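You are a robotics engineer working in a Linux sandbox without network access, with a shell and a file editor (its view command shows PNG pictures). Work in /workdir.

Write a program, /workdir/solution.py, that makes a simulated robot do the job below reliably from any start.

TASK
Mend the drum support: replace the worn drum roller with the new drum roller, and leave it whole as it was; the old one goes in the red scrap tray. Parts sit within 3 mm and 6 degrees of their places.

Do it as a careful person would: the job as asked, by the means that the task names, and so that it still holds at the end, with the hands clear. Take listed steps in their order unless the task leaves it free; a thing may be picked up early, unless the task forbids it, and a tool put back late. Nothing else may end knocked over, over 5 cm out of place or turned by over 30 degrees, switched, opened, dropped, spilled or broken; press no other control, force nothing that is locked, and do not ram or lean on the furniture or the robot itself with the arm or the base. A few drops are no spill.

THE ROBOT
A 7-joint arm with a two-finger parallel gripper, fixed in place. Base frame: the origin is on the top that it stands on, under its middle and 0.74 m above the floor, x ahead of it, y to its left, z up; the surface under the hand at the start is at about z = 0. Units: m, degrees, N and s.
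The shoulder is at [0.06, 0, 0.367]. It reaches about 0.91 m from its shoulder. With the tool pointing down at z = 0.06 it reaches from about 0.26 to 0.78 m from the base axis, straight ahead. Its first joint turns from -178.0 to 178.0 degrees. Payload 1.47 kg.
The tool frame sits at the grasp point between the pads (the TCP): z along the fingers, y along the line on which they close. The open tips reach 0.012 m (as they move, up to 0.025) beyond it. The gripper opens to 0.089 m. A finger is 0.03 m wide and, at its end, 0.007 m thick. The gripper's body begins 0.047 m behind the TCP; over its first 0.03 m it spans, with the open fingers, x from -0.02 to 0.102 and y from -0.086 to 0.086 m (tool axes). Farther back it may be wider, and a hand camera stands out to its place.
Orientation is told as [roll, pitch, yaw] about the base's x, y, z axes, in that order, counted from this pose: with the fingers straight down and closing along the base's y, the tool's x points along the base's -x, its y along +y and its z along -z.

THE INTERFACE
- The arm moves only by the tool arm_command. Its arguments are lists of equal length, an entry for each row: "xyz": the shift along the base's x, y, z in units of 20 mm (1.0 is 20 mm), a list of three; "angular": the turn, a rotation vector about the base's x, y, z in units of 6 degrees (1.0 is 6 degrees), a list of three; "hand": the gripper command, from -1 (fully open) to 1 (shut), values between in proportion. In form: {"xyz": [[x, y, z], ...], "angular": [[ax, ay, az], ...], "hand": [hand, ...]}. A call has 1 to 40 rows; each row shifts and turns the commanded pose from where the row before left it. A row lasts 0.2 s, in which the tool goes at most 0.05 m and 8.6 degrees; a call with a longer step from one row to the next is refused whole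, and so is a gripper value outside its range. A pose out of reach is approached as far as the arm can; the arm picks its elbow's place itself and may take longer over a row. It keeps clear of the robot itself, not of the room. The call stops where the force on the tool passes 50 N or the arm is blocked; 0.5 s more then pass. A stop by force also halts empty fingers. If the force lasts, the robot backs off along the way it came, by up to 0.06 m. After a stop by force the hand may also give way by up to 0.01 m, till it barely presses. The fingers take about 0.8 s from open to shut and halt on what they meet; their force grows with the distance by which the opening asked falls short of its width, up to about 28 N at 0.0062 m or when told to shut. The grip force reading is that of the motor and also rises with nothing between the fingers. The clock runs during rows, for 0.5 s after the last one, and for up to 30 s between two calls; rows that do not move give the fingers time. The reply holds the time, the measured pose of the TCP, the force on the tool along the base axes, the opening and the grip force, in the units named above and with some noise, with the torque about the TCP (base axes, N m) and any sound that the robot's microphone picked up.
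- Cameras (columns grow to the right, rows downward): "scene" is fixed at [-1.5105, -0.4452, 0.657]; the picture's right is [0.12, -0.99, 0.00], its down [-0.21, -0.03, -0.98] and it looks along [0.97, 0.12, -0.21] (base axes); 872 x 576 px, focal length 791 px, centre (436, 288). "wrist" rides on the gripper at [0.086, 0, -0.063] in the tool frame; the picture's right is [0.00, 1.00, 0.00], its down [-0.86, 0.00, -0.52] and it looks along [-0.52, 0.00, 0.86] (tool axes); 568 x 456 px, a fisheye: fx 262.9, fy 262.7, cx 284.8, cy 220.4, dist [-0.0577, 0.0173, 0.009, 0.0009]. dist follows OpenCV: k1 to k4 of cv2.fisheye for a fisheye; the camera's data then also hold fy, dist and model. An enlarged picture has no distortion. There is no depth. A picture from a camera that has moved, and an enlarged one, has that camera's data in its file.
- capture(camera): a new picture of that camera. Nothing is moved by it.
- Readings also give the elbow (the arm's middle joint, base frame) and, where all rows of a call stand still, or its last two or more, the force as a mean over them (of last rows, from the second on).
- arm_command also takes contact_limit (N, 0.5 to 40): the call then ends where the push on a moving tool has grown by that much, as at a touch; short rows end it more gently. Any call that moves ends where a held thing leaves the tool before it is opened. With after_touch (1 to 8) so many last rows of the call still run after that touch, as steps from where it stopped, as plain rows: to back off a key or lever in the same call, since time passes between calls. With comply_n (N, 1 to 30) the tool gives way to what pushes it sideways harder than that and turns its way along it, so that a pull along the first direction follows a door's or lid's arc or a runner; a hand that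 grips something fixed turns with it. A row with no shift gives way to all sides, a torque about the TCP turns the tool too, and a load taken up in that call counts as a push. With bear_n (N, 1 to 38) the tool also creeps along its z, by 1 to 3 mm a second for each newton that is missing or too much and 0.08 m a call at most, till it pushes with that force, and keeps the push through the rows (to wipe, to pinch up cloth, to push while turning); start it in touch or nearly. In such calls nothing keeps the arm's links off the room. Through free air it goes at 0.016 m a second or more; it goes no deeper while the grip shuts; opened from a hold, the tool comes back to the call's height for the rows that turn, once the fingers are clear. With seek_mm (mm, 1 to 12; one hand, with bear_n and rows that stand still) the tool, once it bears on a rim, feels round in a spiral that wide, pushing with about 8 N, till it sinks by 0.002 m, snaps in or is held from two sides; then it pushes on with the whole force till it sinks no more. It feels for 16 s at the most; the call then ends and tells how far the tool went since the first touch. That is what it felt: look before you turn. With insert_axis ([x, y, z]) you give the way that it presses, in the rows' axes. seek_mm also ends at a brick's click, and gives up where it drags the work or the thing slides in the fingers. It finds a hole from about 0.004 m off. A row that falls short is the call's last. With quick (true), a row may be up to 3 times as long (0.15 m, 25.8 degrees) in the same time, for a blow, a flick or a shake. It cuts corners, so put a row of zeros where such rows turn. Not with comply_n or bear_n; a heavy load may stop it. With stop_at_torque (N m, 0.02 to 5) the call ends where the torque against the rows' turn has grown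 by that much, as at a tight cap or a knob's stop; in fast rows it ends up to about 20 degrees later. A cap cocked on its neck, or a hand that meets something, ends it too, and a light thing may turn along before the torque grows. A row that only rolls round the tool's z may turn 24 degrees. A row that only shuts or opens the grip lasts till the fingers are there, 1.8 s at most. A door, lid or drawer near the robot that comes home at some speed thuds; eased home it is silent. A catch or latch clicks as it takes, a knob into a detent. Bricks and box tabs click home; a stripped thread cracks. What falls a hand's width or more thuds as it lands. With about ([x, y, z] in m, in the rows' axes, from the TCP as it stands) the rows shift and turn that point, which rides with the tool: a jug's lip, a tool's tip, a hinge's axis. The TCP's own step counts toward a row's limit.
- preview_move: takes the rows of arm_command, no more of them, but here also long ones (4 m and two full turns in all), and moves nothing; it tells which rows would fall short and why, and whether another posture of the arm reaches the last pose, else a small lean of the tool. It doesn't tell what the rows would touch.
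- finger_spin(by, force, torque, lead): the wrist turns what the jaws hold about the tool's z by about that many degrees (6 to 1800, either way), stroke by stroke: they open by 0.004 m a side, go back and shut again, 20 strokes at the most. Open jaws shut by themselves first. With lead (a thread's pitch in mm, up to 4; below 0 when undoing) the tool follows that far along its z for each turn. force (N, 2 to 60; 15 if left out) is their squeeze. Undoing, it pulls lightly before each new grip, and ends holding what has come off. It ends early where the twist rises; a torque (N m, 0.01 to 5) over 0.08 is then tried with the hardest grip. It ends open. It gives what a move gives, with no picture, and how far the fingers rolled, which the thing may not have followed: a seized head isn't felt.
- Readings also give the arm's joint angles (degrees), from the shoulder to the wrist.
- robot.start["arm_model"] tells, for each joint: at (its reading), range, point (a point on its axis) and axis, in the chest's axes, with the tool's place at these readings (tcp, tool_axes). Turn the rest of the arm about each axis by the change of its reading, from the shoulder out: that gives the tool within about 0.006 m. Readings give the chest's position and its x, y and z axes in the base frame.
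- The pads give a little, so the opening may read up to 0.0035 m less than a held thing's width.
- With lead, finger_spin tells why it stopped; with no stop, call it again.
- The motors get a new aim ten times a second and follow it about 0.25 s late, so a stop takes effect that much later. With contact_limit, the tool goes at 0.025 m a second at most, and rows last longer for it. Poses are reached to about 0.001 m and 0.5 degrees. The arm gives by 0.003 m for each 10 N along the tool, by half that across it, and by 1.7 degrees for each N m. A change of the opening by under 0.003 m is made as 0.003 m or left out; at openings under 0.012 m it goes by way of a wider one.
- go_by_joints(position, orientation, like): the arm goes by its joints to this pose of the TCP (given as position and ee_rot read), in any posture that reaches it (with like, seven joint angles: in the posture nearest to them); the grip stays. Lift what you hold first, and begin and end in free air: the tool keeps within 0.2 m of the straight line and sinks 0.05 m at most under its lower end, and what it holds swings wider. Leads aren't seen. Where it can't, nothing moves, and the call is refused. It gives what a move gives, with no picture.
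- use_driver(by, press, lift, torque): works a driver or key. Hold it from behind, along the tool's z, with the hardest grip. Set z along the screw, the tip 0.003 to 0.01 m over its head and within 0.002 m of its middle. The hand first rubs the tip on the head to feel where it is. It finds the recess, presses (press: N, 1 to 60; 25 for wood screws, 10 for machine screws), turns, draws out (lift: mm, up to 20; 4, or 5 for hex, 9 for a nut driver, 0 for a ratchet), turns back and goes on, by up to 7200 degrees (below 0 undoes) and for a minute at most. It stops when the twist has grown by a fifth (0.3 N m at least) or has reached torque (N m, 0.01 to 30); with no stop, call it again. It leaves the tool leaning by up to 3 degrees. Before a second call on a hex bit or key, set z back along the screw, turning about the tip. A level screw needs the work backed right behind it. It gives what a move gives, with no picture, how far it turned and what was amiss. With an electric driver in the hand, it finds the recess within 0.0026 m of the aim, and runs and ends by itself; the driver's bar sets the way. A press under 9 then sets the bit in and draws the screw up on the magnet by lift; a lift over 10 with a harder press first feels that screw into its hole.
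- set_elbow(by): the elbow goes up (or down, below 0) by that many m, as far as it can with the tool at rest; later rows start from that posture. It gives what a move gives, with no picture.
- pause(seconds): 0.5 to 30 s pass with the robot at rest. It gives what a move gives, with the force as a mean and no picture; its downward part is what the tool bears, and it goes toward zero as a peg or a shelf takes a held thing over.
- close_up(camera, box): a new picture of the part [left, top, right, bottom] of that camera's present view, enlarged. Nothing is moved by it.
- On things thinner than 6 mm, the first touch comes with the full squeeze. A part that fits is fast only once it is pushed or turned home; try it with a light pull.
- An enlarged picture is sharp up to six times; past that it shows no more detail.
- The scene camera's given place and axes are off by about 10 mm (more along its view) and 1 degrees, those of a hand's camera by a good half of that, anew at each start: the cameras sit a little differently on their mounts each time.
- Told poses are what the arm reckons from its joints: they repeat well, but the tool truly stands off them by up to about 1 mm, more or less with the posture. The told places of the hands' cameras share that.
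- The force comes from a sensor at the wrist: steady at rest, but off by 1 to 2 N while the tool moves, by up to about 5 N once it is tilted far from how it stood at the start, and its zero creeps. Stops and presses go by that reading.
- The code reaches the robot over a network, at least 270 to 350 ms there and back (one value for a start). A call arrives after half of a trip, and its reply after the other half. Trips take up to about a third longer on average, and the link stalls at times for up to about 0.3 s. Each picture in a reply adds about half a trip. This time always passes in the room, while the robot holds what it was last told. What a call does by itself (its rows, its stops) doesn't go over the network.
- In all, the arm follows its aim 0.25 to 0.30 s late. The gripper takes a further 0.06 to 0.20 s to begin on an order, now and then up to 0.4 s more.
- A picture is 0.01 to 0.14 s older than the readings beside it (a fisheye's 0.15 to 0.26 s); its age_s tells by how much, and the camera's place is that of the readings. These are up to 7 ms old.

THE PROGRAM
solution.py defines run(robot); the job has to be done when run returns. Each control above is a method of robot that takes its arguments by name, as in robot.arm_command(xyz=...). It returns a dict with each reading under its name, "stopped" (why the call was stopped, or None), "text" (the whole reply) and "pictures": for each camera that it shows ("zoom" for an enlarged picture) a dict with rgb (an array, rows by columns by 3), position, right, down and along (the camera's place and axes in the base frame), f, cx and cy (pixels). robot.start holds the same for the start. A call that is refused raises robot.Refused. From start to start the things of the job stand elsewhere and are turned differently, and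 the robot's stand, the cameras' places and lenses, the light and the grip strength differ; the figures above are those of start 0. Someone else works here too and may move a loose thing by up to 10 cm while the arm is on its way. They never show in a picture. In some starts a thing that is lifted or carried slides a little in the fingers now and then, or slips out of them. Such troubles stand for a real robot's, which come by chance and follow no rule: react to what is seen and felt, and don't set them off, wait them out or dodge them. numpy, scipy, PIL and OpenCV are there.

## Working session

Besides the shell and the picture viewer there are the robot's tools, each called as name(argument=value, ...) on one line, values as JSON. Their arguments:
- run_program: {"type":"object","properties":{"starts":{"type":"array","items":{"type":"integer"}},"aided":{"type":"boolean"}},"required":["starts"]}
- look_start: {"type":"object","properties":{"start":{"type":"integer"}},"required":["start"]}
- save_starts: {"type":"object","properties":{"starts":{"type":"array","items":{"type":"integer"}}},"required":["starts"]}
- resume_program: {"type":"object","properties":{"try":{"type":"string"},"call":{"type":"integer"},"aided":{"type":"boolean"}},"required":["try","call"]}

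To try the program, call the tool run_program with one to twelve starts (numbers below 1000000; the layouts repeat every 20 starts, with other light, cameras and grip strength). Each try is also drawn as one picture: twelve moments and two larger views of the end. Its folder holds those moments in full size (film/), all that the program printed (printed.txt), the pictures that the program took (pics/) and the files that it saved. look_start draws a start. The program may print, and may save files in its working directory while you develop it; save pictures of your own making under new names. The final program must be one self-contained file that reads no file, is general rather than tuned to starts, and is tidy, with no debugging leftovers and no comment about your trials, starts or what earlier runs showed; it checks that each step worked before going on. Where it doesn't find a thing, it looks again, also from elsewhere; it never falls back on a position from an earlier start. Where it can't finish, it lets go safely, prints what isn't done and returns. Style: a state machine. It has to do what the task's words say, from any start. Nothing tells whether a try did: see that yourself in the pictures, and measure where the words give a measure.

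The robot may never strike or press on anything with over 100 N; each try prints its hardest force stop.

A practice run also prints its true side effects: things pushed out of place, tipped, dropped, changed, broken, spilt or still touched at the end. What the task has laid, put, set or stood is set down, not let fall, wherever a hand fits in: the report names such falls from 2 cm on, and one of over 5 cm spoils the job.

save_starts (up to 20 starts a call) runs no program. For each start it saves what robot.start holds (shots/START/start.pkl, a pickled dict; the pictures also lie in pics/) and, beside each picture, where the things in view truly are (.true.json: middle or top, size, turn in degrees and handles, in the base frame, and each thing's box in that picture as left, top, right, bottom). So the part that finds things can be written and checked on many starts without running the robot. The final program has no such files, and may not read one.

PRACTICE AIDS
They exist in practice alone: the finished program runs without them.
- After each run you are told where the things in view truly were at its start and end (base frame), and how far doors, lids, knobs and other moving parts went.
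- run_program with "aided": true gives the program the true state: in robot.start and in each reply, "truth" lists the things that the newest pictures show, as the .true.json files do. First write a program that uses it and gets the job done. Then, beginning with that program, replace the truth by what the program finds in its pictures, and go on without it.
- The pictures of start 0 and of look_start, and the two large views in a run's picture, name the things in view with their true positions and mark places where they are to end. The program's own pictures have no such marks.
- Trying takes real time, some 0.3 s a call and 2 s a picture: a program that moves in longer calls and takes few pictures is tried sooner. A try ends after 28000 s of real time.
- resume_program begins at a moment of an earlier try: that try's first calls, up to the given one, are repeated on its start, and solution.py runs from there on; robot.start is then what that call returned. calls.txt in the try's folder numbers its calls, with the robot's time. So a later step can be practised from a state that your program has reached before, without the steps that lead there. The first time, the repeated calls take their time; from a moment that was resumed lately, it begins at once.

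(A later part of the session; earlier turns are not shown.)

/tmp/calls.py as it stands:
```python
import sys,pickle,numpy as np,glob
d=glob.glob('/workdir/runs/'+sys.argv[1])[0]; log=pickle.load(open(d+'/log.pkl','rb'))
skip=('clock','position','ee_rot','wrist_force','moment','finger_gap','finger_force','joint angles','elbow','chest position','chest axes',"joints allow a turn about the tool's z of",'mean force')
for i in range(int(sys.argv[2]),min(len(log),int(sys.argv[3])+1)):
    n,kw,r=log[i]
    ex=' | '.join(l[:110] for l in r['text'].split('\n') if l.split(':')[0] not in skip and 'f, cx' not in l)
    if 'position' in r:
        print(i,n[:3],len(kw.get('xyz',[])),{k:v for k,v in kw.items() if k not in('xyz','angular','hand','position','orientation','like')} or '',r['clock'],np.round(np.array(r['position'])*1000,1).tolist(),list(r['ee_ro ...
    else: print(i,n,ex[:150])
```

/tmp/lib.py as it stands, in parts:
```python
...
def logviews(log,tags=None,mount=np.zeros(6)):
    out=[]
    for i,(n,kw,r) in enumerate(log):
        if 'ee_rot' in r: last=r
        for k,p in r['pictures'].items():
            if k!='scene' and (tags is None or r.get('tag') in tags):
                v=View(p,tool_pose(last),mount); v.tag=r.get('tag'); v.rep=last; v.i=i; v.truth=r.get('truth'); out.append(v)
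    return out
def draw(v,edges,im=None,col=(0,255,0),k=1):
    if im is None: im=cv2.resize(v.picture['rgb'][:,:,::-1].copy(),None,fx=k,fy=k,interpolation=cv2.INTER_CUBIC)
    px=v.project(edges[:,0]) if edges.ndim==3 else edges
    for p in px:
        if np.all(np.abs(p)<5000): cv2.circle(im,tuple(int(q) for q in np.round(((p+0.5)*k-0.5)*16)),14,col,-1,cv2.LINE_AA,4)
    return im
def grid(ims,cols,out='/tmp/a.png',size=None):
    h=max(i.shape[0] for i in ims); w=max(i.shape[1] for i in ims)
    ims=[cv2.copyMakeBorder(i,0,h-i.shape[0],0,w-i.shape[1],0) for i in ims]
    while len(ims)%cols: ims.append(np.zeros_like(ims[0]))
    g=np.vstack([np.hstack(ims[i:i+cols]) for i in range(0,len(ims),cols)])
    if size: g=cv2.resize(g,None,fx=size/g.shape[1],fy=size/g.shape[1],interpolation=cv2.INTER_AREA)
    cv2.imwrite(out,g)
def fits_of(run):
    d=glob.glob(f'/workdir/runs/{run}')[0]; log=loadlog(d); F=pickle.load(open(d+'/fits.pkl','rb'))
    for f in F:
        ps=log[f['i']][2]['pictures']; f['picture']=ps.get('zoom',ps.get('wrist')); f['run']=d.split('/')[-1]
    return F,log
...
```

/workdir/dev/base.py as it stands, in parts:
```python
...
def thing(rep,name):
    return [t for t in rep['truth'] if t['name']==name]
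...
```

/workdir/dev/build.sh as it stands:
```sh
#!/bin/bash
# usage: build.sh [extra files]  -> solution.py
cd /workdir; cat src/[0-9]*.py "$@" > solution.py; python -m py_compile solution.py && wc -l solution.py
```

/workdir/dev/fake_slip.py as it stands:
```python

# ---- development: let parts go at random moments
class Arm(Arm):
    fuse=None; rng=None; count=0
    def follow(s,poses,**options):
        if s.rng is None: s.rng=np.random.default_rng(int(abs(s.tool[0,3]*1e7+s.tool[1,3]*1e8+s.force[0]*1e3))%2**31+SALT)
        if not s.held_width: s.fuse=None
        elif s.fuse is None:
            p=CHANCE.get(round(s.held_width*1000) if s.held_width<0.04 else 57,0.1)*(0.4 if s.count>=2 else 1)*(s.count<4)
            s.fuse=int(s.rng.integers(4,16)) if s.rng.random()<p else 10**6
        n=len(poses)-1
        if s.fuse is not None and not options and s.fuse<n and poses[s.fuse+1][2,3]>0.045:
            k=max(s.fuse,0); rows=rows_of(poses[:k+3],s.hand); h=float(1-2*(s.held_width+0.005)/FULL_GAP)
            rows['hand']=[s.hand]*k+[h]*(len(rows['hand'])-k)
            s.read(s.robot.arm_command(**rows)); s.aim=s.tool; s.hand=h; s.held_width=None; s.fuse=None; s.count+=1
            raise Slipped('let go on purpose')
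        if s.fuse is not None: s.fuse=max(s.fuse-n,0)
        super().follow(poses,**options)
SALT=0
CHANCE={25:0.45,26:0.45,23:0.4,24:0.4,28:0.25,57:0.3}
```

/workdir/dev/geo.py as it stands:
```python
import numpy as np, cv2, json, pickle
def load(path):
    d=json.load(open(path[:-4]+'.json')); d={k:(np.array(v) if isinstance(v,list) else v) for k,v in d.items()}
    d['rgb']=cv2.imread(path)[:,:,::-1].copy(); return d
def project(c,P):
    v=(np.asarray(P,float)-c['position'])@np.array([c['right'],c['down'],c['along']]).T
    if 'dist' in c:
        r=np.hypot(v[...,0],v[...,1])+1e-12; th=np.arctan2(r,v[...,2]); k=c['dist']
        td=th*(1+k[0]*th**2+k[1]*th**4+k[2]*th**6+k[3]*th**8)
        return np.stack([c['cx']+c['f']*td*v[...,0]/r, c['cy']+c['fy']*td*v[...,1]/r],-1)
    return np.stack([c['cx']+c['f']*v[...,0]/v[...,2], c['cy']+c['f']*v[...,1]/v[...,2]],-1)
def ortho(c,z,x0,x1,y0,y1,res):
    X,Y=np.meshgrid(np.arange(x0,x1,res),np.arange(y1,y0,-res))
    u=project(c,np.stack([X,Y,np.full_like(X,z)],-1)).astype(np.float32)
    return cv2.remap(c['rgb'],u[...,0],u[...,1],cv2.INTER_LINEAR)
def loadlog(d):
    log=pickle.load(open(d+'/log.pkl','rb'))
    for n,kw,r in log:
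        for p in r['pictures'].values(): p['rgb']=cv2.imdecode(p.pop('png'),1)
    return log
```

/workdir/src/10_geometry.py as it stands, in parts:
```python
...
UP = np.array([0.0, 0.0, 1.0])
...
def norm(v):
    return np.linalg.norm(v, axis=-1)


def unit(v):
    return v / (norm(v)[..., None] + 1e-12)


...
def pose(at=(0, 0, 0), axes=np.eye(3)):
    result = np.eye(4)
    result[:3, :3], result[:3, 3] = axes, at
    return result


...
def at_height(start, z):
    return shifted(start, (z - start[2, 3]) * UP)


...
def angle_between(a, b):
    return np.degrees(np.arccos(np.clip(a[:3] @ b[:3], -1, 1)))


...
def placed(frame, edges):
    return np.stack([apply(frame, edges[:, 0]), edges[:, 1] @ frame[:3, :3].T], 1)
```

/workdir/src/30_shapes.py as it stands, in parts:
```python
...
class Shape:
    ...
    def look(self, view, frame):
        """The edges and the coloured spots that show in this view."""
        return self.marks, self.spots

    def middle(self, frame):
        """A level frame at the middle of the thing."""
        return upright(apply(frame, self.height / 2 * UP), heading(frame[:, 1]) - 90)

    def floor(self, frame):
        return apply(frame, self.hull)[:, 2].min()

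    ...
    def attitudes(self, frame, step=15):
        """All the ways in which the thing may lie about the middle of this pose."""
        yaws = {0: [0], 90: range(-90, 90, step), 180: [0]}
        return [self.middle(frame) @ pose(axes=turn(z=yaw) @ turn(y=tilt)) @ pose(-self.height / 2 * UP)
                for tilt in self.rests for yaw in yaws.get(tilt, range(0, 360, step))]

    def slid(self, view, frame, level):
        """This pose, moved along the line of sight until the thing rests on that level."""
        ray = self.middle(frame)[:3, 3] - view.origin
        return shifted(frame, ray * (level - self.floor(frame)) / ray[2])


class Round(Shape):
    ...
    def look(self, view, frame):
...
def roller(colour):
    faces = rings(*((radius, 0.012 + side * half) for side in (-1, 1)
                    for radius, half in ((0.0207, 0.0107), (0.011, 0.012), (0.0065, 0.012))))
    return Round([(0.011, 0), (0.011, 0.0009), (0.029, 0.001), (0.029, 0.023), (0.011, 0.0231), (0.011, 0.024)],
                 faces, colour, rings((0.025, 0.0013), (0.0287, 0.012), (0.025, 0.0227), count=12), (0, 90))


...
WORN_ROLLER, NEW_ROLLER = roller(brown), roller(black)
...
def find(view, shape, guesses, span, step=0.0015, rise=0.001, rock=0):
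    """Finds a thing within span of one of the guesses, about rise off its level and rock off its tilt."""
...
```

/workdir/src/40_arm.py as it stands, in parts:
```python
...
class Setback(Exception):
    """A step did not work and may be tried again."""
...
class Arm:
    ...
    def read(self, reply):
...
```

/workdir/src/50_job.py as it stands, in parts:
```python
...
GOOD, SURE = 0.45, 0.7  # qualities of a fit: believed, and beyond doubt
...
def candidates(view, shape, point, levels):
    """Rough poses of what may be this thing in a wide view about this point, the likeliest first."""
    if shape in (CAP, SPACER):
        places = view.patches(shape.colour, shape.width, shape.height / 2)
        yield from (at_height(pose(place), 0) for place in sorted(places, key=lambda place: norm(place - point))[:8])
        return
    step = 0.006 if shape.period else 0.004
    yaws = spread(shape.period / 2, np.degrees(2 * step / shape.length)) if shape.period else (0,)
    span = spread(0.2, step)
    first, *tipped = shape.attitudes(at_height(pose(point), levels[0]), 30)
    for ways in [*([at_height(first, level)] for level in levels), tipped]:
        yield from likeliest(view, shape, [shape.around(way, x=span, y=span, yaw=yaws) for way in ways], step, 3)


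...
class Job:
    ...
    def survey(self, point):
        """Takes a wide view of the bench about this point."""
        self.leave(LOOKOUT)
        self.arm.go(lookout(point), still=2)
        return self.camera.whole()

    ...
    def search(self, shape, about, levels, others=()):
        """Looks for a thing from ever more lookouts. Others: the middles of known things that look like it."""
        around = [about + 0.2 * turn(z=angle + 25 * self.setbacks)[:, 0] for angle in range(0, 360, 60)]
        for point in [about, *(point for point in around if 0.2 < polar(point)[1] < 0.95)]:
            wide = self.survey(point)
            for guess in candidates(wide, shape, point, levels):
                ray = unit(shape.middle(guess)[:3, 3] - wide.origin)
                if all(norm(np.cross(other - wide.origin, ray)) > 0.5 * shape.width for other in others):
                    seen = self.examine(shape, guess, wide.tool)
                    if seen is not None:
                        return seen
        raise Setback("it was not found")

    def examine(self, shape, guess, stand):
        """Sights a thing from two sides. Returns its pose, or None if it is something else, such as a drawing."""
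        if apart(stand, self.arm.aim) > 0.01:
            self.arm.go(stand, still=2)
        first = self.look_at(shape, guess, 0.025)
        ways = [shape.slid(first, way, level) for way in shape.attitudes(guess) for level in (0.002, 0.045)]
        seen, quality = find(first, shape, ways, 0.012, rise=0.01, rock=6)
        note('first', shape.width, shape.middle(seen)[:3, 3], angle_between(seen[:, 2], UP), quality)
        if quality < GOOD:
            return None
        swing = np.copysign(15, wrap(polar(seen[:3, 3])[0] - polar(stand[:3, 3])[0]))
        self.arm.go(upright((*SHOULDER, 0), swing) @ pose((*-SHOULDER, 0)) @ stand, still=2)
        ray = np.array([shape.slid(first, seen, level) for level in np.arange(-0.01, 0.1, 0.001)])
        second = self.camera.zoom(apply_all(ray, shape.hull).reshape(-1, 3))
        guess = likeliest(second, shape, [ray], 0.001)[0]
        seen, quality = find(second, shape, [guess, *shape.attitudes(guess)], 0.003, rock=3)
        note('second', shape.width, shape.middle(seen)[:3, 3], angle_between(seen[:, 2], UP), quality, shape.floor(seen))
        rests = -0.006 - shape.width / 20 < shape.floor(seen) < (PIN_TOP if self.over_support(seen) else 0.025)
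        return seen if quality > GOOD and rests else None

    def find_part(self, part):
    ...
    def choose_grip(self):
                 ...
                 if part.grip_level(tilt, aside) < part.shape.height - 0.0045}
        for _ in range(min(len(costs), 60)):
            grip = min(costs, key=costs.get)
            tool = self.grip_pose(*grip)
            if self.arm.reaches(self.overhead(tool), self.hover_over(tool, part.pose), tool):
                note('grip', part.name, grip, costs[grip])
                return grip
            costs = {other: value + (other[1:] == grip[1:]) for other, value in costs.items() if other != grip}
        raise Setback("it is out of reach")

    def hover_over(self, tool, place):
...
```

View /tmp/a.png

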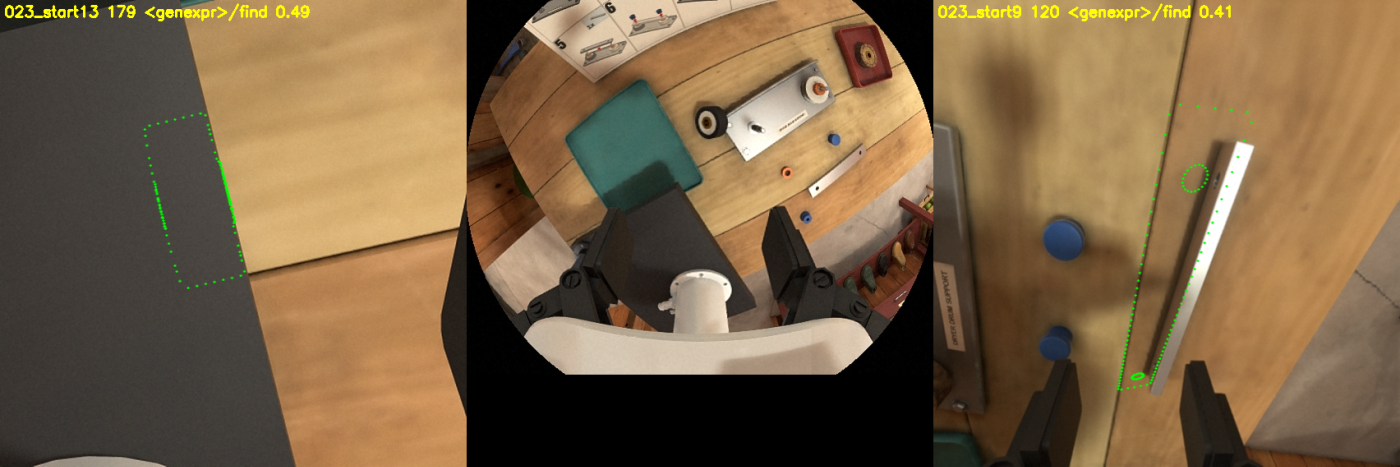

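```bash
cd /workdir && python - <<'E'
def sub(f,a,b):
    s=open(f).read(); assert s.count(a)==1,(f,a,s.count(a)); open(f,'w').write(s.replace(a,b))
sub('src/30_shapes.py','(0.025, 0.0227), count=12), (0, 90))','(0.025, 0.0227), count=12), (0, 20, 90))')
sub('src/50_job.py','''    first, *tipped = shape.attitudes(at_height(pose(point), levels[0]), 30)
    for ways in [*([at_height(first, level)] for level in levels), tipped]:
''','''    first, *tilted = shape.attitudes(at_height(pose(point), levels[0]), 30)
    for ways in [*([at_height(first, level)] for level in levels), tilted]:
''')
sub('src/50_job.py','''            wide = self.survey(point)
            for guess in candidates(wide, shape, point, levels):
                ray = unit(shape.middle(guess)[:3, 3] - wide.origin)
                if all(norm(np.cross(other - wide.origin, ray)) > 0.5 * shape.width for other in others):
                    seen = self.examine(shape, guess, wide.tool)
                    if seen is not None:
                        return seen
        raise Setback("it was not found")

    def examine(self, shape, guess, stand):
        """Sights a thing from two sides. Returns its pose, or None if it is something else, such as a drawing."""
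''','''            wide, best, found = self.survey(point), GOOD, None
            for guess in candidates(wide, shape, point, levels):
                ray = unit(shape.middle(guess)[:3, 3] - wide.origin)
                if all(norm(np.cross(other - wide.origin, ray)) > 0.5 * shape.width for other in others):
                    seen, quality = self.examine(shape, guess, wide.tool)
                    if quality > best:
                        best, found = quality, seen
                    if best > SURE:
                        break
            if found is not None:
                return found
        raise Setback("it was not found")

    def examine(self, shape, guess, stand):
        """Sights a thing from two sides. Returns its pose and a quality, which is 0 for a drawing of the thing."""
''')
sub('src/50_job.py','''        if quality < GOOD:
            return None
        swing = np.copysign''','''        if quality < GOOD:
            return seen, quality
        swing = np.copysign''')
sub('src/50_job.py','''        return seen if quality > GOOD and rests else None
''','''        return seen, quality * rests
''')
sub('src/50_job.py','''        raise Setback("it is out of reach")
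''','''        part.lost = not part.mounted
        raise Setback("it is out of reach")
''')
E
cat > /tmp/v.py <<'E'
exec(open('/tmp/lib.py').read())
import time
F,log=fits_of('023_start13')
m=F[-1]['mount']
V=[v for v in logviews(log,mount=m) if 166<v.i<180]
print([(v.i,v.dist is None) for v in V])
wide=[v for v in V if v.dist is not None][0]
t=time.time()
C=list(candidates(wide,NEW_ROLLER,np.array([0.22,0.22,0]),(0.002,0.016)))
print(time.time()-t)
for g in C: print(np.round(NEW_ROLLER.middle(g)[:3,3],3),round(angle_between(g[:,2],UP)))
first=[v for v in V if v.dist is None][0]; shape=NEW_ROLLER; ims=[]
for guess in C:
    if norm(shape.middle(guess)[:2,3]-(0.24,0.25))<0.06:
        t=time.time()
        ways = [shape.slid(first, way, level) for way in shape.attitudes(guess) for level in (0.002, 0.045)]
        seen, quality = find(first, shape, ways, 0.012, rise=0.01, rock=6)
        print(shape.middle(seen)[:3,3],angle_between(seen[:,2],UP),quality,shape.floor(seen),time.time()-t)
        ims.append(draw(first,placed(seen,shape.look(first,seen)[0])))
grid(ims,3,size=1200)
E
python /tmp/v.py
```

```text
[(171, False), (172, True), (173, True), (175, True), (177, True), (179, True)]
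3.760895013809204
[0.232 0.276 0.014] 0
[0.264 0.02  0.014] 0
[0.056 0.02  0.014] 0
[0.228 0.276 0.028] 0
[0.26  0.02  0.028] 0
[0.06  0.032 0.028] 0
[0.232 0.273 0.014] 20
[0.231 0.273 0.014] 20
[0.232 0.276 0.014] 20
[0.2353459  0.27326121 0.02620439] 17.269483663714063 0.31162131587161296 0.007149482870989395 0.6738972663879395
[0.23537688 0.27328601 0.02693325] 17.605448609585782 0.304882387571697 0.007716465404112299 0.6224648952484131
[0.23510491 0.27324031 0.02728159] 16.915622384098455 0.2941751842257343 0.008352389223316246 0.6381523609161377
[0.23509068 0.27319719 0.02816671] 28.685966498719885 0.3071428026471819 0.004626541721543365 0.6034262180328369
[0.23406133 0.27434636 0.02688376] 19.183545736823106 0.29992199551527665 0.007188471811565452 0.5963196754455566
```

View /tmp/a.png

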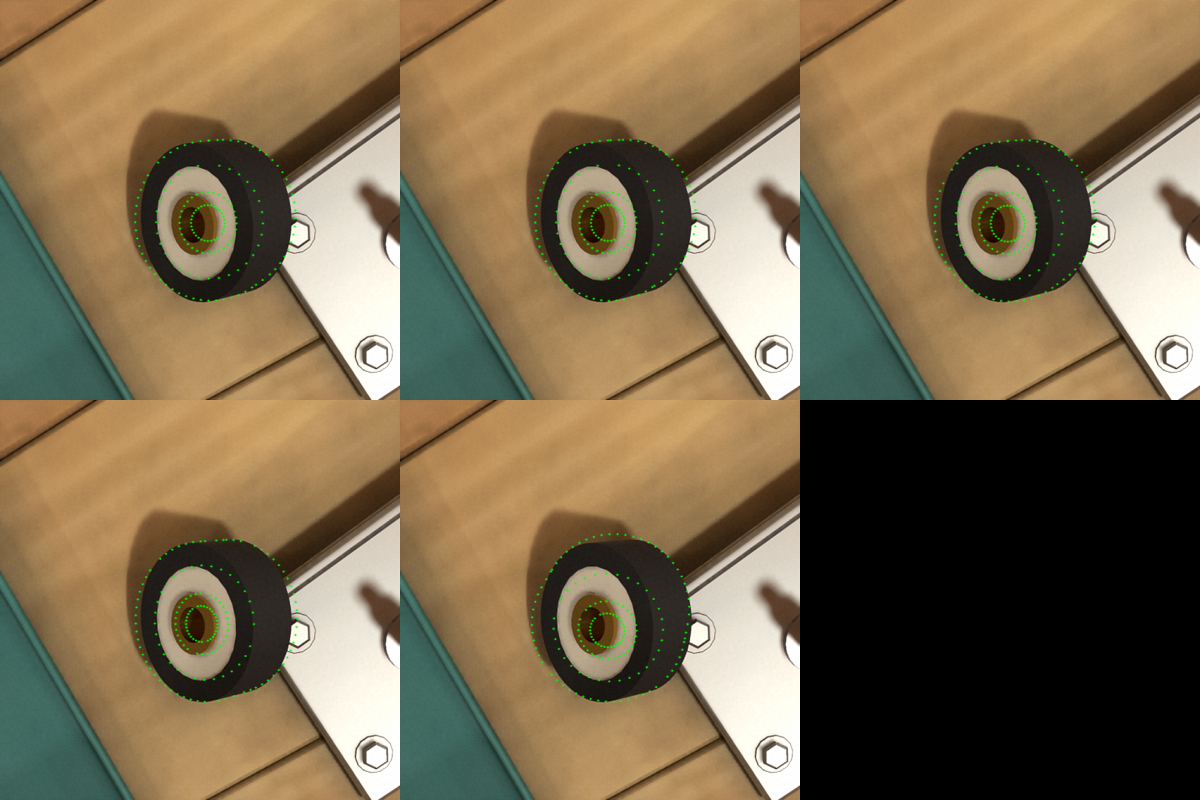

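```bash
cd /workdir && sed -i 's/(0, 20, 90))/(0, 20, 45, 90))/' src/30_shapes.py && python /tmp/v.py
```

```text
[(171, False), (172, True), (173, True), (175, True), (177, True), (179, True)]
6.238885402679443
[0.232 0.276 0.014] 0
[0.264 0.02  0.014] 0
[0.056 0.02  0.014] 0
[0.228 0.276 0.028] 0
[0.26  0.02  0.028] 0
[0.06  0.032 0.028] 0
[0.232 0.273 0.014] 45
[0.236 0.276 0.014] 45
[0.232 0.273 0.014] 20
[0.23448019 0.27341926 0.02804741] 45.35713198611703 0.9978663823375963 -0.00013691330081826159 0.8688449859619141
[0.2344802  0.27341764 0.02790317] 45.34969875482235 0.9961608468669735 -0.00032936510945882555 0.8485794067382812
[0.234482   0.27342649 0.02809285] 45.357505501007196 0.9982429399882278 -0.0002156976880159922 0.8277380466461182
[0.23447905 0.27342733 0.02819291] 45.35741967433583 0.995467094525899 -0.00010346620345629345 0.8612565994262695
[0.234482   0.27342649 0.02809285] 45.357505501007196 0.9982429399882278 -0.0002156976880159922 0.7895774841308594
```

View /tmp/a.png

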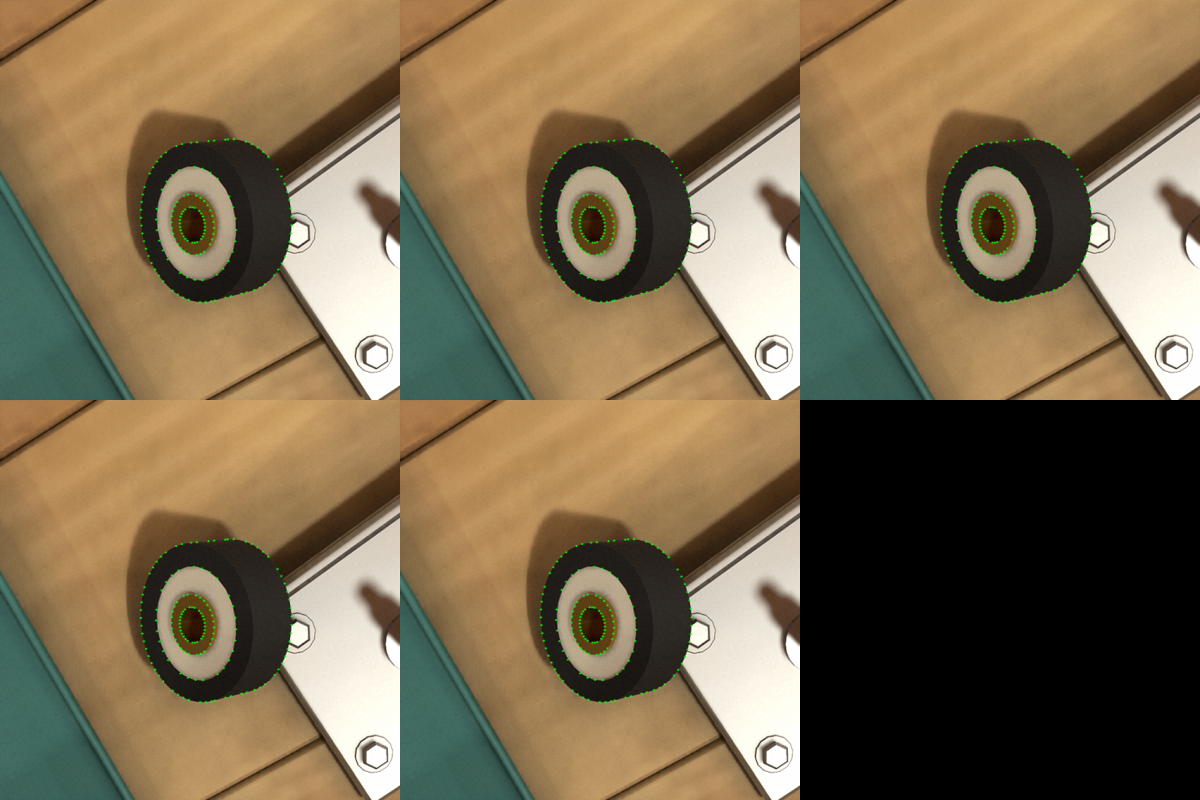

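```bash
cd /workdir && dev/build.sh dev/hook.py dev/fake_slip.py
```

```text
1381 solution.py
```

run_program(starts=[13,12,15,16,17,18,19], aided=true)

```text
start 13: the program ran to its end; ended at 661 s after 360 calls; force stops 0; side effects: none; picture: runs/024_start13/film.png
truly, at the start (base frame, m): support bracket middle [0.376, 0.233, 0.037], turned 6.0 degrees; new drum roller middle [0.01, 0.235, 0.016], turned 0.0 degrees; idler pulley middle [0.45, 0.241, 0.028], turned 6.0 degrees; keeper bar middle [0.376, 0.233, 0.057], turned 6.0 degrees; axle cap middle [0.301, 0.225, 0.073], turned 6.0 degrees; axle cap middle [0.45, 0.241, 0.073], turned 6.0 degrees; worn drum roller middle [0.301, 0.225, 0.028], turned 6.0 degrees; red scrap tray top [0.651, 0.264, 0.004], turned -5.0 degrees; drum support leaflet middle [0.29, 0.554, 0.133], turned -3.0 degrees
truly, at the end (base frame, m): support bracket middle [0.375, 0.233, 0.037], turned 6.0 degrees; new drum roller middle [0.3, 0.226, 0.028], turned -94.0 degrees; idler pulley middle [0.45, 0.24, 0.028], turned 6.0 degrees; keeper bar middle [0.376, 0.232, 0.057], turned 5.0 degrees; axle cap middle [0.301, 0.225, 0.073], turned 124.0 degrees; axle cap middle [0.45, 0.24, 0.073], turned 3.0 degrees; spares tray middle [0.06, 0.295, 0.007], turned 0.0 degrees; drum support leaflet middle [0.29, 0.554, 0.133], turned -3.0 degrees; scrap tray middle [0.652, 0.264, 0.015], turned -5.0 degrees
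truly, parts that move: brown mailing carton back wall turns from 90 (shut) to 0 (open) degrees: 178 at the start, 178 to 178 on the way, 178 at the end
cap of the roller's axle, park: let go on purpose
spacer, park: let go on purpose
new roller, align: let go on purpose
new roller, insert: it does not go down to its seat
keeper bar, align: let go on purpose
The roller is replaced.

start 12: the program ran to its end; ended at 503 s after 286 calls; force stops 0; side effects: none; picture: runs/024_start12/film.png
truly, at the start (base frame, m): support bracket middle [0.403, -0.14, 0.037], turned 155.0 degrees; new drum roller middle [0.751, -0.13, 0.016], turned -169.0 degrees; idler pulley middle [0.335, -0.108, 0.028], turned 155.0 degrees; keeper bar middle [0.403, -0.14, 0.057], turned 155.0 degrees; axle cap middle [0.471, -0.172, 0.073], turned 155.0 degrees; axle cap middle [0.335, -0.108, 0.073], turned 155.0 degrees; worn drum roller middle [0.471, -0.172, 0.028], turned 155.0 degrees; red scrap tray top [0.169, -0.172, 0.004], turned 171.0 degrees; drum support leaflet middle [0.405, -0.469, 0.133], turned 178.0 degrees
truly, at the end (base frame, m): support bracket middle [0.402, -0.14, 0.037], turned 155.0 degrees; new drum roller middle [0.47, -0.172, 0.028], turned 176.0 degrees; idler pulley middle [0.335, -0.108, 0.028], turned 155.0 degrees; keeper bar middle [0.403, -0.14, 0.057], turned 155.0 degrees; axle cap middle [0.47, -0.173, 0.073], turned 171.0 degrees; axle cap middle [0.335, -0.108, 0.073], turned 153.0 degrees; worn drum roller middle [0.178, -0.192, 0.016], turned 121.0 degrees; red scrap tray top [0.169, -0.172, 0.004], turned 171.0 degrees; drum support leaflet middle [0.405, -0.469, 0.133], turned 178.0 degrees; spares tray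 middle [0.713, -0.198, 0.007], turned -169.0 degrees; scrap tray middle [0.169, -0.172, 0.015], turned 171.0 degrees
cap of the roller's axle, park: let go on purpose
keeper bar, park: let go on purpose
keeper bar, park: it did not come to rest where it should
The roller is replaced.

start 15: the program ran to its end; ended at 936 s after 537 calls; force stops 0; side effects: none; picture: runs/024_start15/film.png
truly, at the start (base frame, m): support bracket middle [0.436, 0.268, 0.037], turned -6.0 degrees; idler pulley middle [0.51, 0.259, 0.028], turned -6.0 degrees; keeper bar middle [0.436, 0.268, 0.057], turned -6.0 degrees; axle spacer middle [0.361, 0.276, 0.046], turned -6.0 degrees; axle spacer middle [0.51, 0.259, 0.046], turned -6.0 degrees; axle cap middle [0.361, 0.276, 0.073], turned -6.0 degrees; axle cap middle [0.51, 0.259, 0.073], turned -6.0 degrees; worn drum roller middle [0.361, 0.276, 0.028], turned -6.0 degrees; red scrap tray top [0.714, 0.251, 0.004], turned 3.0 degrees
truly, at the end (base frame, m): support bracket middle [0.435, 0.266, 0.037], turned -7.0 degrees; new drum roller middle [0.36, 0.275, 0.028], turned -65.0 degrees; idler pulley middle [0.509, 0.257, 0.028], turned -7.0 degrees; keeper bar middle [0.434, 0.271, 0.068], turned -3.0 degrees; axle spacer middle [0.509, 0.257, 0.046], turned -7.0 degrees; axle cap middle [0.36, 0.274, 0.074], turned -101.0 degrees; axle cap middle [0.453, 0.27, 0.021], turned -28.0 degrees; worn drum roller middle [0.695, 0.244, 0.016], turned 20.0 degrees; spares tray middle [0.148, 0.312, 0.007], turned 17.0 degrees; drum support leaflet middle [0.444, 0.581, 0.133], turned 0.0 degrees; scrap tray middle [0.714, 0.251, 0.015], turned 3.0 degrees
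truly, parts that move: brown mailing carton back top flap turns from 90 (shut) to 0 (open) degrees: 0 at the start, 0 to 0 on the way, 0 at the end; brown mailing carton back wall turns from 90 (shut) to 0 (open) degrees: 178 at the start, 178 to 178 on the way, 178 at the end; brown mailing carton right bottom flap turns from 90 (shut) to 0 (open) degrees: -0 at the start, -0 to -0 on the way, -0 at the end; brown mailing carton back bottom flap turns from 90 (shut) to 0 (open) degrees: 0 at the start, 0 to 0 on the way, 0 at the end; brown mailing carton front bottom flap turns from 90 (shut) to 0 (open) degrees: 0 at the start, 0 to 0 on the way, 0 at the end; brown mailing carton left top flap turns from 90 (shut) to 0 (open) degrees: 0 at the start, 0 to 0 on the way, 0 at the end; brown mailing carton left wall turns from 90 (shut) to 0 (open) degrees: 2 at the start, 2 to 2 on the way, 2 at the end; brown mailing carton left bottom flap turns from 90 (shut) to 0 (open) degrees: 0 at the start, 0 to 0 on the way, 0 at the end
new roller, align: let go on purpose
cap of the pulley's axle, align: let go on purpose
cap of the pulley's axle, lift: it slipped out of the fingers
cap of the pulley's axle, right: it slipped out of the fingers
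cap of the roller's axle, locate: it is not where it was expected
cap of the roller's axle, align: let go on purpose
cap of the roller's axle, right: it slipped out of the fingers
cap of the roller's axle, press: it did not snap home
cap of the roller's axle, press: it did not snap home
cap of the roller's axle, press: it did not snap home
Not done: fit the cap of the roller's axle

start 16: the program ran to its end; ended at 648 s after 362 calls; force stops 0; side effects: none; picture: runs/024_start16/film.png
truly, at the start (base frame, m): support bracket middle [0.525, -0.196, 0.037], turned 156.0 degrees; new drum roller middle [0.84, -0.185, 0.016], turned -180.0 degrees; idler pulley middle [0.457, -0.166, 0.028], turned 156.0 degrees; keeper bar middle [0.525, -0.196, 0.057], turned 156.0 degrees; axle cap middle [0.594, -0.227, 0.073], turned 156.0 degrees; axle cap middle [0.457, -0.166, 0.073], turned 156.0 degrees; worn drum roller middle [0.594, -0.227, 0.028], turned 156.0 degrees; red scrap tray top [0.234, -0.196, 0.004], turned -143.0 degrees; drum support leaflet middle [0.499, -0.511, 0.133], turned 176.0 degrees; scrap tray middle [0.234, -0.196, 0.015], turned -143.0 degrees
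truly, at the end (base frame, m): support bracket middle [0.522, -0.196, 0.037], turned 156.0 degrees; new drum roller middle [0.591, -0.228, 0.028], turned 138.0 degrees; idler pulley middle [0.453, -0.166, 0.028], turned 156.0 degrees; keeper bar middle [0.522, -0.196, 0.057], turned 156.0 degrees; axle cap middle [0.591, -0.227, 0.073], turned 147.0 degrees; axle cap middle [0.454, -0.166, 0.073], turned 138.0 degrees; worn drum roller middle [0.235, -0.196, 0.016], turned 132.0 degrees; red scrap tray top [0.234, -0.196, 0.004], turned -143.0 degrees; spares tray middle [0.79, -0.245, 0.007], turned 180.0 degrees; drum support leaflet middle [0.499, -0.511, 0.133], turned 176.0 degrees; scrap tray middle [0.234, -0.196, 0.015], turned -143.0 degrees
cap of the roller's axle, park: let go on purpose
new roller, insert: it does not go down to its seat
cap of the pulley's axle, align: let go on purpose
cap of the roller's axle, locate: it is not where it was expected
The roller is replaced.

start 17: the program ran to its end; ended at 576 s after 331 calls; force stops 0; side effects: none; picture: runs/024_start17/film.png
truly, at the start (base frame, m): support bracket middle [0.489, -0.096, 0.037], turned -176.0 degrees; new drum roller middle [0.84, -0.085, 0.016], turned -180.0 degrees; idler pulley middle [0.414, -0.102, 0.028], turned -176.0 degrees; keeper bar middle [0.489, -0.096, 0.057], turned -176.0 degrees; axle cap middle [0.564, -0.091, 0.073], turned -176.0 degrees; axle cap middle [0.414, -0.102, 0.073], turned -176.0 degrees; worn drum roller middle [0.564, -0.091, 0.028], turned -176.0 degrees; red scrap tray top [0.245, -0.119, 0.004], turned 178.0 degrees; drum support leaflet middle [0.556, -0.404, 0.133], turned -173.0 degrees; scrap tray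 middle [0.245, -0.119, 0.015], turned 178.0 degrees
truly, at the end (base frame, m): support bracket middle [0.488, -0.095, 0.037], turned -176.0 degrees; new drum roller middle [0.563, -0.089, 0.028], turned -169.0 degrees; idler pulley middle [0.413, -0.101, 0.028], turned -173.0 degrees; keeper bar middle [0.489, -0.096, 0.057], turned -176.0 degrees; axle cap middle [0.563, -0.089, 0.073], turned -177.0 degrees; axle cap middle [0.413, -0.101, 0.073], turned 32.0 degrees; worn drum roller middle [0.262, -0.13, 0.016], turned 148.0 degrees; red scrap tray top [0.244, -0.119, 0.004], turned 178.0 degrees; spares tray middle [0.79, -0.144, 0.007], turned -180.0 degrees; drum support leaflet middle [0.556, -0.404, 0.133], turned -173.0 degrees; scrap tray middle [0.244, -0.119, 0.015], turned 178.0 degrees
cap of the pulley's axle, align: it slipped out of the fingers
cap of the pulley's axle, right: let go on purpose
The roller is replaced.

start 18: the program ran to its end; ended at 582 s after 359 calls; force stops 0; side effects: none; picture: runs/024_start18/film.png
truly, at the start (base frame, m): support bracket middle [0.462, -0.275, 0.037], turned 176.0 degrees; new drum roller middle [0.785, -0.233, 0.016], turned -179.0 degrees; idler pulley middle [0.387, -0.27, 0.028], turned 176.0 degrees; keeper bar middle [0.462, -0.275, 0.057], turned 176.0 degrees; axle cap middle [0.537, -0.28, 0.073], turned 176.0 degrees; axle cap middle [0.387, -0.27, 0.073], turned 176.0 degrees; worn drum roller middle [0.537, -0.28, 0.028], turned 176.0 degrees; red scrap tray top [0.148, -0.266, 0.004], turned 167.0 degrees; scrap tray middle [0.148, -0.266, 0.015], turned 167.0 degrees; drum support leaflet middle [0.484, -0.556, 0.133], turned -175.0 degrees
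truly, at the end (base frame, m): support bracket middle [0.461, -0.272, 0.037], turned 177.0 degrees; new drum roller middle [0.537, -0.277, 0.028], turned -60.0 degrees; idler pulley middle [0.387, -0.269, 0.028], turned 177.0 degrees; keeper bar middle [0.461, -0.272, 0.057], turned 177.0 degrees; axle cap middle [0.536, -0.276, 0.073], turned 177.0 degrees; axle cap middle [0.387, -0.268, 0.073], turned 178.0 degrees; worn drum roller middle [0.15, -0.265, 0.016], turned 110.0 degrees; red scrap tray top [0.148, -0.266, 0.004], turned 167.0 degrees; spares tray middle [0.743, -0.297, 0.007], turned -178.0 degrees; drum support leaflet middle [0.484, -0.556, 0.133], turned -175.0 degrees
truly, parts that move: brown mailing carton front bottom flap turns from 90 (shut) to 0 (open) degrees: 0 at the start, 0 to 0 on the way, 0 at the end
spacer, park: let go on purpose
spacer, lift: let go on purpose
spacer, grasp: the fingers met something on their way down
spacer, grasp: the fingers met something on their way down
spacer, grasp: the fingers met something on their way down
spacer, grasp: the fingers met something on their way down
spacer, grasp: the fingers met something on their way down
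spacer, grasp: the fingers met something on their way down
spacer, grasp: the fingers met something on their way down
spacer, grasp: the fingers met something on their way down
new roller, align: let go on purpose
The roller is replaced.

start 19: the program ran to its end; ended at 629 s after 370 calls; force stops 0; side effects: none; picture: runs/024_start19/film.png
truly, at the start (base frame, m): support bracket middle [0.487, 0.229, 0.037], turned 17.0 degrees; new drum roller middle [0.12, 0.234, 0.016], turned 2.0 degrees; idler pulley middle [0.559, 0.251, 0.028], turned 17.0 degrees; keeper bar middle [0.487, 0.229, 0.057], turned 17.0 degrees; axle cap middle [0.415, 0.207, 0.073], turned 17.0 degrees; axle cap middle [0.559, 0.251, 0.073], turned 17.0 degrees; worn drum roller middle [0.415, 0.207, 0.028], turned 17.0 degrees; red scrap tray top [0.71, 0.265, 0.004], turned 0.0 degrees; scrap tray middle [0.71, 0.265, 0.015], turned 0.0 degrees
truly, at the end (base frame, m): support bracket middle [0.487, 0.228, 0.037], turned 17.0 degrees; new drum roller middle [0.416, 0.207, 0.028], turned -57.0 degrees; idler pulley middle [0.558, 0.25, 0.028], turned 17.0 degrees; keeper bar middle [0.487, 0.229, 0.057], turned 17.0 degrees; axle cap middle [0.415, 0.206, 0.073], turned -56.0 degrees; axle cap middle [0.558, 0.25, 0.073], turned 126.0 degrees; worn drum roller middle [0.69, 0.255, 0.016], turned 22.0 degrees; spares tray middle [0.168, 0.296, 0.007], turned 2.0 degrees; drum support leaflet middle [0.433, 0.554, 0.133], turned 5.0 degrees; scrap tray middle [0.71, 0.265, 0.015], turned 0.0 degrees
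cap of the pulley's axle, park: let go on purpose
spacer, park: let go on purpose
spacer, lift: let go on purpose
cap of the roller's axle, align: let go on purpose
The roller is replaced.
```

```bash
cd /workdir && awk '/pulley.s axle, align: let/{f=1} f' runs/024_start15/notes.txt | sed "s/np.float64//g; s/cap of the //; s/'s axle//" | cut -c1-130 | grep -v ' first .* 0\.[0-3][0-9]*$' | head -90
```

```text
217 !! pulley, align: let go on purpose
222 first 0.0259 [0.5014, 0.4431, 0.007] 78.63 0.8847
224 second 0.0259 [0.5022, 0.4419, 0.0116] 78.89 0.9067 -0.001084
225 grip pulley (90, (-20.0), 0.006) 4.75
229 locate pulley [-1.0, 0.9, 0.9] [-0.0, 0.0, 0.0] 0.9701
232 grasp pulley 0.0201 [0.3, 0.8, 2.0]
233 tug pulley [0.2, 0.9, 1.7] 0
238 right pulley [495.6, 138.6, 0.0] [0.0, 0.0, -6.6] 0 -3.643e-05
242 grip pulley ((-1.4210854715202004e-14), (0.0), (0.0)) 0
245 locate pulley [-4.6, 5.2, 11.6] [50.0, 66.0, -50.5] 0.9608
246 grip pulley (0, (0.0), 0.006) 0
250 locate pulley [1.1, -0.8, -0.5] [0.0, -0.0, 0.0] 0.9096
253 grasp pulley 0.0257 [-0.2, 0.1, 0.2]
254 tug pulley [0.0, 0.1, -0.2] 0
259 right pulley [495.6, 138.6, 0.0] [0.0, 0.0, -6.6] 0 -1.833e-05
263 grip pulley ((-1.4210854715202004e-14), (0.0), (0.0)) 0
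266 locate pulley [-6.4, -5.0, 0.5] [0.0, 0.0, -0.0] 0.9664
267 grip pulley ((-1.4210854715202004e-14), (0.0), (0.0)) 0
271 locate pulley [-0.3, -0.2, -0.0] [0.0, 0.0, -0.0] 0.9646
274 grasp pulley 0.0257 [0.1, 0.2, 0.3]
275 tug pulley [-0.2, 0.1, -0.1] 0
276 !! pulley, lift: it slipped out of the fingers
281 first 0.0259 [0.4401, 0.1438, 0.0063] 179.4 0.9608
283 second 0.0259 [0.4417, 0.1442, 0.0094] 179.1 0.9804 -0.0008045
284 grip pulley ((-0.7398152853679241), (0.0), 0.006) 0
288 locate pulley [1.4, 1.5, -1.2] [-0.0, -0.0, -0.0] 0.94
291 grasp pulley 0.0257 [-0.2, 0.0, 0.2]
292 tug pulley [-0.1, 0.2, -0.2] 0
296 !! pulley, right: it slipped out of the fingers
301 first 0.0259 [0.3165, 0.1667, 0.0089] 0.5885 0.8182
303 second 0.0259 [0.3171, 0.1672, 0.0088] 0.5279 0.9039 -0.001259
304 grip pulley ((-5.986064135071459), (0.0), (0.0)) 0
308 locate pulley [-0.9, 2.0, 1.7] [0.0, 0.0, 0.0] 0.9947
311 grasp pulley 0.0257 [0.1, 0.3, 0.4]
312 tug pulley [-0.1, 0.2, -0.3] 0
315 pin pulley [-0.2, 0.3, 0.4] [0.0, 0.0, 0.0] 0.9632
317 gauge pulley [0.0, 0.1, -0.1] [0.3, -1.5, 0.0] 0.8347 0.8347 0.8449
320 insert pulley True 0.002062 [0.0003, -0.0001] [-0.2, -0.1, 0.7]
325 press pulley 27 snap [-1.0, -0.5, 2.7]
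328 grip roller ((0.1416425598740716), (0.0), (0.0)) 0
331 locate roller [-1.9, -2.8, 0.0] [0.0, 0.0, -0.0] 0
331 !! roller, locate: it is not where it was expected
336 first 0.0259 [0.2885, 0.037, 0.0134] 79.23 0.9733
338 second 0.0259 [0.2875, 0.036, 0.0115] 79.22 0.9868 -0.001133
339 grip roller (0, (0.0), 0.006) 0
343 locate roller [-0.9, 1.7, -0.7] [-0.0, 0.0, 0.0] 0.9154
346 grasp roller 0.0257 [0.0, -0.1, 0.3]
347 tug roller [0.1, 0.1, 0.0] 0
353 right roller [495.7, 138.9, 0.0] [0.0, 0.0, -6.6] 0 0.0002574
357 grip roller ((-1.4210854715202004e-14), (0.0), (0.0)) 0
360 locate roller [-3.3, -1.1, 0.5] [0.0, 0.0, -0.0] 0.9489
363 grasp roller 0.0257 [-0.3, 0.1, 0.5]
364 tug roller [-0.2, 0.1, -0.1] 0
366 !! roller, align: let go on purpose
371 first 0.0259 [0.4603, 0.2405, 0.0172] 179.1 0.8237
373 second 0.0259 [0.4613, 0.2405, 0.0207] 177.5 0.505 0.01016
375 first 0.0259 [0.4192, 0.6203, 0.0439] 12.04 1
377 second 0.0259 [0.4272, 0.5538, 0.1065] 78.66 0.3943 0.09376
379 first 0.0259 [0.132, 0.6468, 0.0424] 76.51 0.6038
381 second 0.0259 [0.1042, 0.6861, 0.0096] 86.71 0 -0.003074
382 grip roller ((-106.73121578762391), (-10.0), 0.012) 6.704
386 locate roller [1.2, 1.2, -0.4] [0.0, 0.0, -0.0] 0.8301
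389 grasp roller 0.0208 [-0.3, 0.4, 4.2]
390 tug roller [0.2, 0.6, 0.9] 0
395 right roller [495.7, 138.9, 0.0] [0.0, 0.0, -6.6] 0 -0.002402
399 grip roller ((-1.4210854715202004e-14), (0.0), (0.0)) 0
402 locate roller [-6.1, -1.2, 10.5] [-16.8, 77.8, 20.7] 0.9776
403 grip roller (0, (0.0), 0.006) 0
407 locate roller [0.4, 0.0, -0.7] [0.0, 0.0, -0.0] 0.9395
410 grasp roller 0.0257 [0.0, 0.3, 0.0]
411 tug roller [-0.1, 0.4, -0.3] 1
415 !! roller, right: it slipped out of the fingers
420 first 0.0259 [0.4499, 0.2648, -0.0019] 71.29 0.4386
421 first 0.0259 [0.3516, 0.4668, 0.0083] 176.9 0.8962
423 second 0.0259 [0.3513, 0.4689, 0.0061] 178 0.8952 -0.004295
424 grip roller ((-94.64416230065665), (-20.0), 0.012) 6.1
428 locate roller [-1.7, -0.1, -4.2] [0.0, -0.0, -0.0] 0.9124
431 grasp roller 0.0205 [0.1, 1.2, 2.0]
432 tug roller [-0.1, 1.2, 1.9] 1
437 right roller [495.7, 138.9, 0.0] [0.0, 0.0, -6.6] 0 0.003573
441 grip roller ((-1.4210854715202004e-14), (0.0), (0.0)) 0
444 locate roller [-19.3, -7.3, 10.8] [-16.1, 78.2, 17.9] 0.9938
445 grip roller (0, (0.0), 0.006) 0
448 locate roller [0.6, 0.3, -0.2] [0.0, 0.0, -0.0] 0.9594
451 grasp roller 0.0257 [0.0, 0.2, -0.1]
452 tug roller [0.0, 0.5, -0.1] 1
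457 right roller [495.7, 138.9, 0.0] [0.0, 0.0, -6.6] 0 -0.0003143
461 grip roller ((-1.4210854715202004e-14), (0.0), (0.0)) 0
464 locate roller [-6.5, -2.0, 0.3] [0.0, 0.0, -0.0] 0.9615
465 grip roller ((-1.4210854715202004e-14), (0.0), (0.0)) 0
```

```bash
cd /workdir && for s in 13 16; do grep -B4 -A1 'roller, insert' runs/024_start$s/notes.txt | cut -c1-130; done; grep -A22 'spacer, lift: let' runs/024_start18/notes.txt | sed "s/np.float64//g" | cut -c1-130
```

```text
192 pin new roller [0.1, -0.7, 0.3] [0.0, 0.0, 0.0] 0.9216
194 gauge new roller [1.0, 0.9, -0.2] [2.3, 1.6, 0.0] 0.3369 0.3369 0.358
197 insert new roller True 0.04519 [-0.0, -0.0005] [1.2, -0.2, -1.0]
198 wiggle new roller 0.04219 [-0.0, -0.0004] [1.0, -0.4, -0.2]
213 !! new roller, insert: it does not go down to its seat
217 gauge new roller [-0.7, 2.6, 0.4] [11.9, 2.7, 0.0] 0.8236 0.8236 0.5054
132 tug new roller [-1.9, -0.9, -2.1] 2
135 pin new roller [-3.1, -0.5, 0.1] [0.0, 0.0, 0.0] 0.7552
137 gauge new roller [0.0, -0.3, -0.2] [0.1, 0.2, 0.0] 0.9254 0.9254 0.9254
142 insert new roller True 0.003852 [-0.0002, 0.0003] [-1.8, -1.2, -1.3]
159 !! new roller, insert: it does not go down to its seat
163 gauge new roller [-0.2, -0.2, -3.7] [-0.2, -0.6, -0.0] 0.9172 0.9172 0.9174
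97 !! spacer, lift: let go on purpose
102 first 0.024 [0.6146, -0.2571, 0.0266] 16.93 0.4713
104 second 0.024 [0.6137, -0.2592, 0.0141] 45.19 1 0.001958
105 grip spacer (0, (0.0), 0.006) 0
109 locate spacer [-1.5, 0.7, -2.1] [-0.0, 0.0, -0.0] 0.6494
111 !! spacer, grasp: the fingers met something on their way down
113 grip spacer (12, (0.0), 0.006) 4.711
116 locate spacer [5.7, 1.6, 0.5] [-0.3, 3.6, -15.6] 0.6657
118 !! spacer, grasp: the fingers met something on their way down
120 grip spacer (-12, (0.0), 0.006) 6.451
124 locate spacer [-0.3, -1.4, -0.0] [0.0, 0.0, 0.0] 0.775
126 !! spacer, grasp: the fingers met something on their way down
128 grip spacer (90, (0.0), 0.012) 9.618
132 locate spacer [-11.0, -2.1, -0.5] [-24.7, 33.2, -11.8] 0.9382
133 grip spacer ((64.436545610195), (8.0), 0.009) 9.303
137 locate spacer [0.3, -3.2, -3.7] [0.0, -0.0, -0.0] 0.8904
139 !! spacer, grasp: the fingers met something on their way down
141 grip spacer ((-7.5634543898049955), (8.0), 0.012) 13.35
145 locate spacer [-0.1, 0.1, 0.1] [0.0, -0.0, -0.0] 0.861
147 !! spacer, grasp: the fingers met something on their way down
149 grip spacer ((52.436545610195004), (8.0), (0.005866666666666666)) 16.2
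153 locate spacer [0.0, -0.0, 0.1] [0.0, 0.0, -0.0] 0.9455
155 !! spacer, grasp: the fingers met something on their way down
```

```bash
cd /workdir && awk '/^465 grip/{f=1} f' runs/024_start15/notes.txt | sed "s/np.float64//g; s/cap of the //; s/'s axle//" | cut -c1-110 | tail -n +2 | head -32; python /tmp/calls.py 024_start15 290 296 | cut -c1-200 | sed 's/stopped in row//'; cat > /tmp/v.py <<'E'
exec(open('/tmp/lib.py').read())
F,log=fits_of('024_start15')
V={v.i:v for v in logviews(log) if v.i>360}
ids=[i for i in V if V[i].dist is not None]; print(ids, [i for i in V if i>460])
ims=[V[i].picture['rgb'][:,:,::-1] for i in (ids[0],385,ids[1],427)]
ims+=[V[i].picture['rgb'][:,:,::-1] for i in V if 470<i<495][:4]
grid([cv2.resize(i,(400,int(400*i.shape[0]/i.shape[1]))) for i in ims],4)
E
python /tmp/v.py
```

```text
469 locate roller [0.1, 0.0, 0.1] [0.0, 0.0, -0.0] 0.9375
472 grasp roller 0.0257 [-0.1, 0.5, 0.3]
473 tug roller [0.0, 0.2, -0.1] 1
476 pin roller [-0.7, 0.4, 0.4] [0.0, 0.0, 0.0] 0.9029
478 gauge roller [-0.0, 0.1, -0.5] [0.2, -1.8, 0.0] 0.8334 0.8334 0.8334
481 insert roller True 0.009889 [0.0003, -0.0005] [-0.2, 0.0, 0.6]
483 wiggle roller 0.002691 [-0.0003, -0.0003] [-1.3, -2.0, 0.4]
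489 press roller 27  [0.0, 0.1, 1.8]
490 press roller 39  [-0.2, 0.2, 2.9]
491 !! roller, press: it did not snap home
493 grip roller ((0.14406966316710257), (0.0), (0.0)) 0
495 locate roller [-0.2, -0.7, 2.2] [0.0, 0.0, 0.0] 0.9021
498 grasp roller 0.0257 [-0.5, 0.2, -0.1]
499 tug roller [-0.1, 0.3, -0.2] 0
502 pin roller [0.1, -0.2, 0.5] [0.0, 0.0, 0.0] 0.9516
504 gauge roller [-0.1, 0.0, -0.4] [-0.8, -2.8, -0.0] 0.8539 0.8539 0.8431
507 insert roller True 0.00233 [-0.0007, 0.0] [-0.1, 0.3, 0.3]
512 press roller 27  [-0.2, 0.6, 1.5]
513 press roller 39  [-0.3, 0.4, 2.7]
514 !! roller, press: it did not snap home
516 grip roller ((0.05782671112414928), (0.0), (0.0)) 0
518 locate roller [-0.2, -0.5, 1.9] [0.0, 0.0, -0.0] 0.8252
521 grasp roller 0.0257 [-0.2, 1.0, -0.1]
522 tug roller [0.0, 0.4, -0.3] 0
525 pin roller [-0.0, 0.0, 0.4] [0.0, 0.0, 0.0] 0.9573
527 gauge roller [0.3, -0.3, -0.3] [-1.6, -2.7, -0.0] 0.8565 0.8565 0.8593
530 insert roller True 0.001967 [-0.0002, -0.0004] [-0.2, 0.0, 0.8]
535 press roller 27  [-0.1, 0.6, 1.5]
536 press roller 39  [0.0, 0.4, 2.8]
537 !! roller, press: it did not snap home
537 !! Not done: fit the roller
290 arm 1  496.5 [446.4, 145.4, 26.9] [0.3, 0.1, 173.5] F [-0.2, 0.0, 0.2] gap 0.0257 28.1  
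291 arm 3  498.0 [445.7, 145.1, 42.8] [0.3, 0.1, 173.5] F [-0.1, 0.2, -0.2] gap 0.0257 27.8  
292 arm 3  499.6 [445.6, 145.1, 116.5] [0.3, 0.1, 173.5] F [-0.1, 0.0, -0.1] gap 0.0257 28.2  
293 preview_move every row is in reach
294 arm 10  503.7 [484.9, 135.6, 119.6] [0.3, 60.0, -161.9] F [1.0, 1.7, 0.6] gap 0.0257 27.6  
295 arm 5  505.2 [485.0, 135.0, 47.5] [0.2, 59.8, -162.1] F [1.1, 1.6, 0.5] gap 0.0 14.6   4: the held thing left the tool; the commanded pose is now the measured one
296 arm 1  506.9 [485.0, 135.0, 47.3] [0.2, 59.8, -162.1] F [0.9, 1.6, 0.6] gap 0.0409 0.1  
[369, 418] [463, 468, 475, 477, 494, 501, 503, 517, 524, 526]
```

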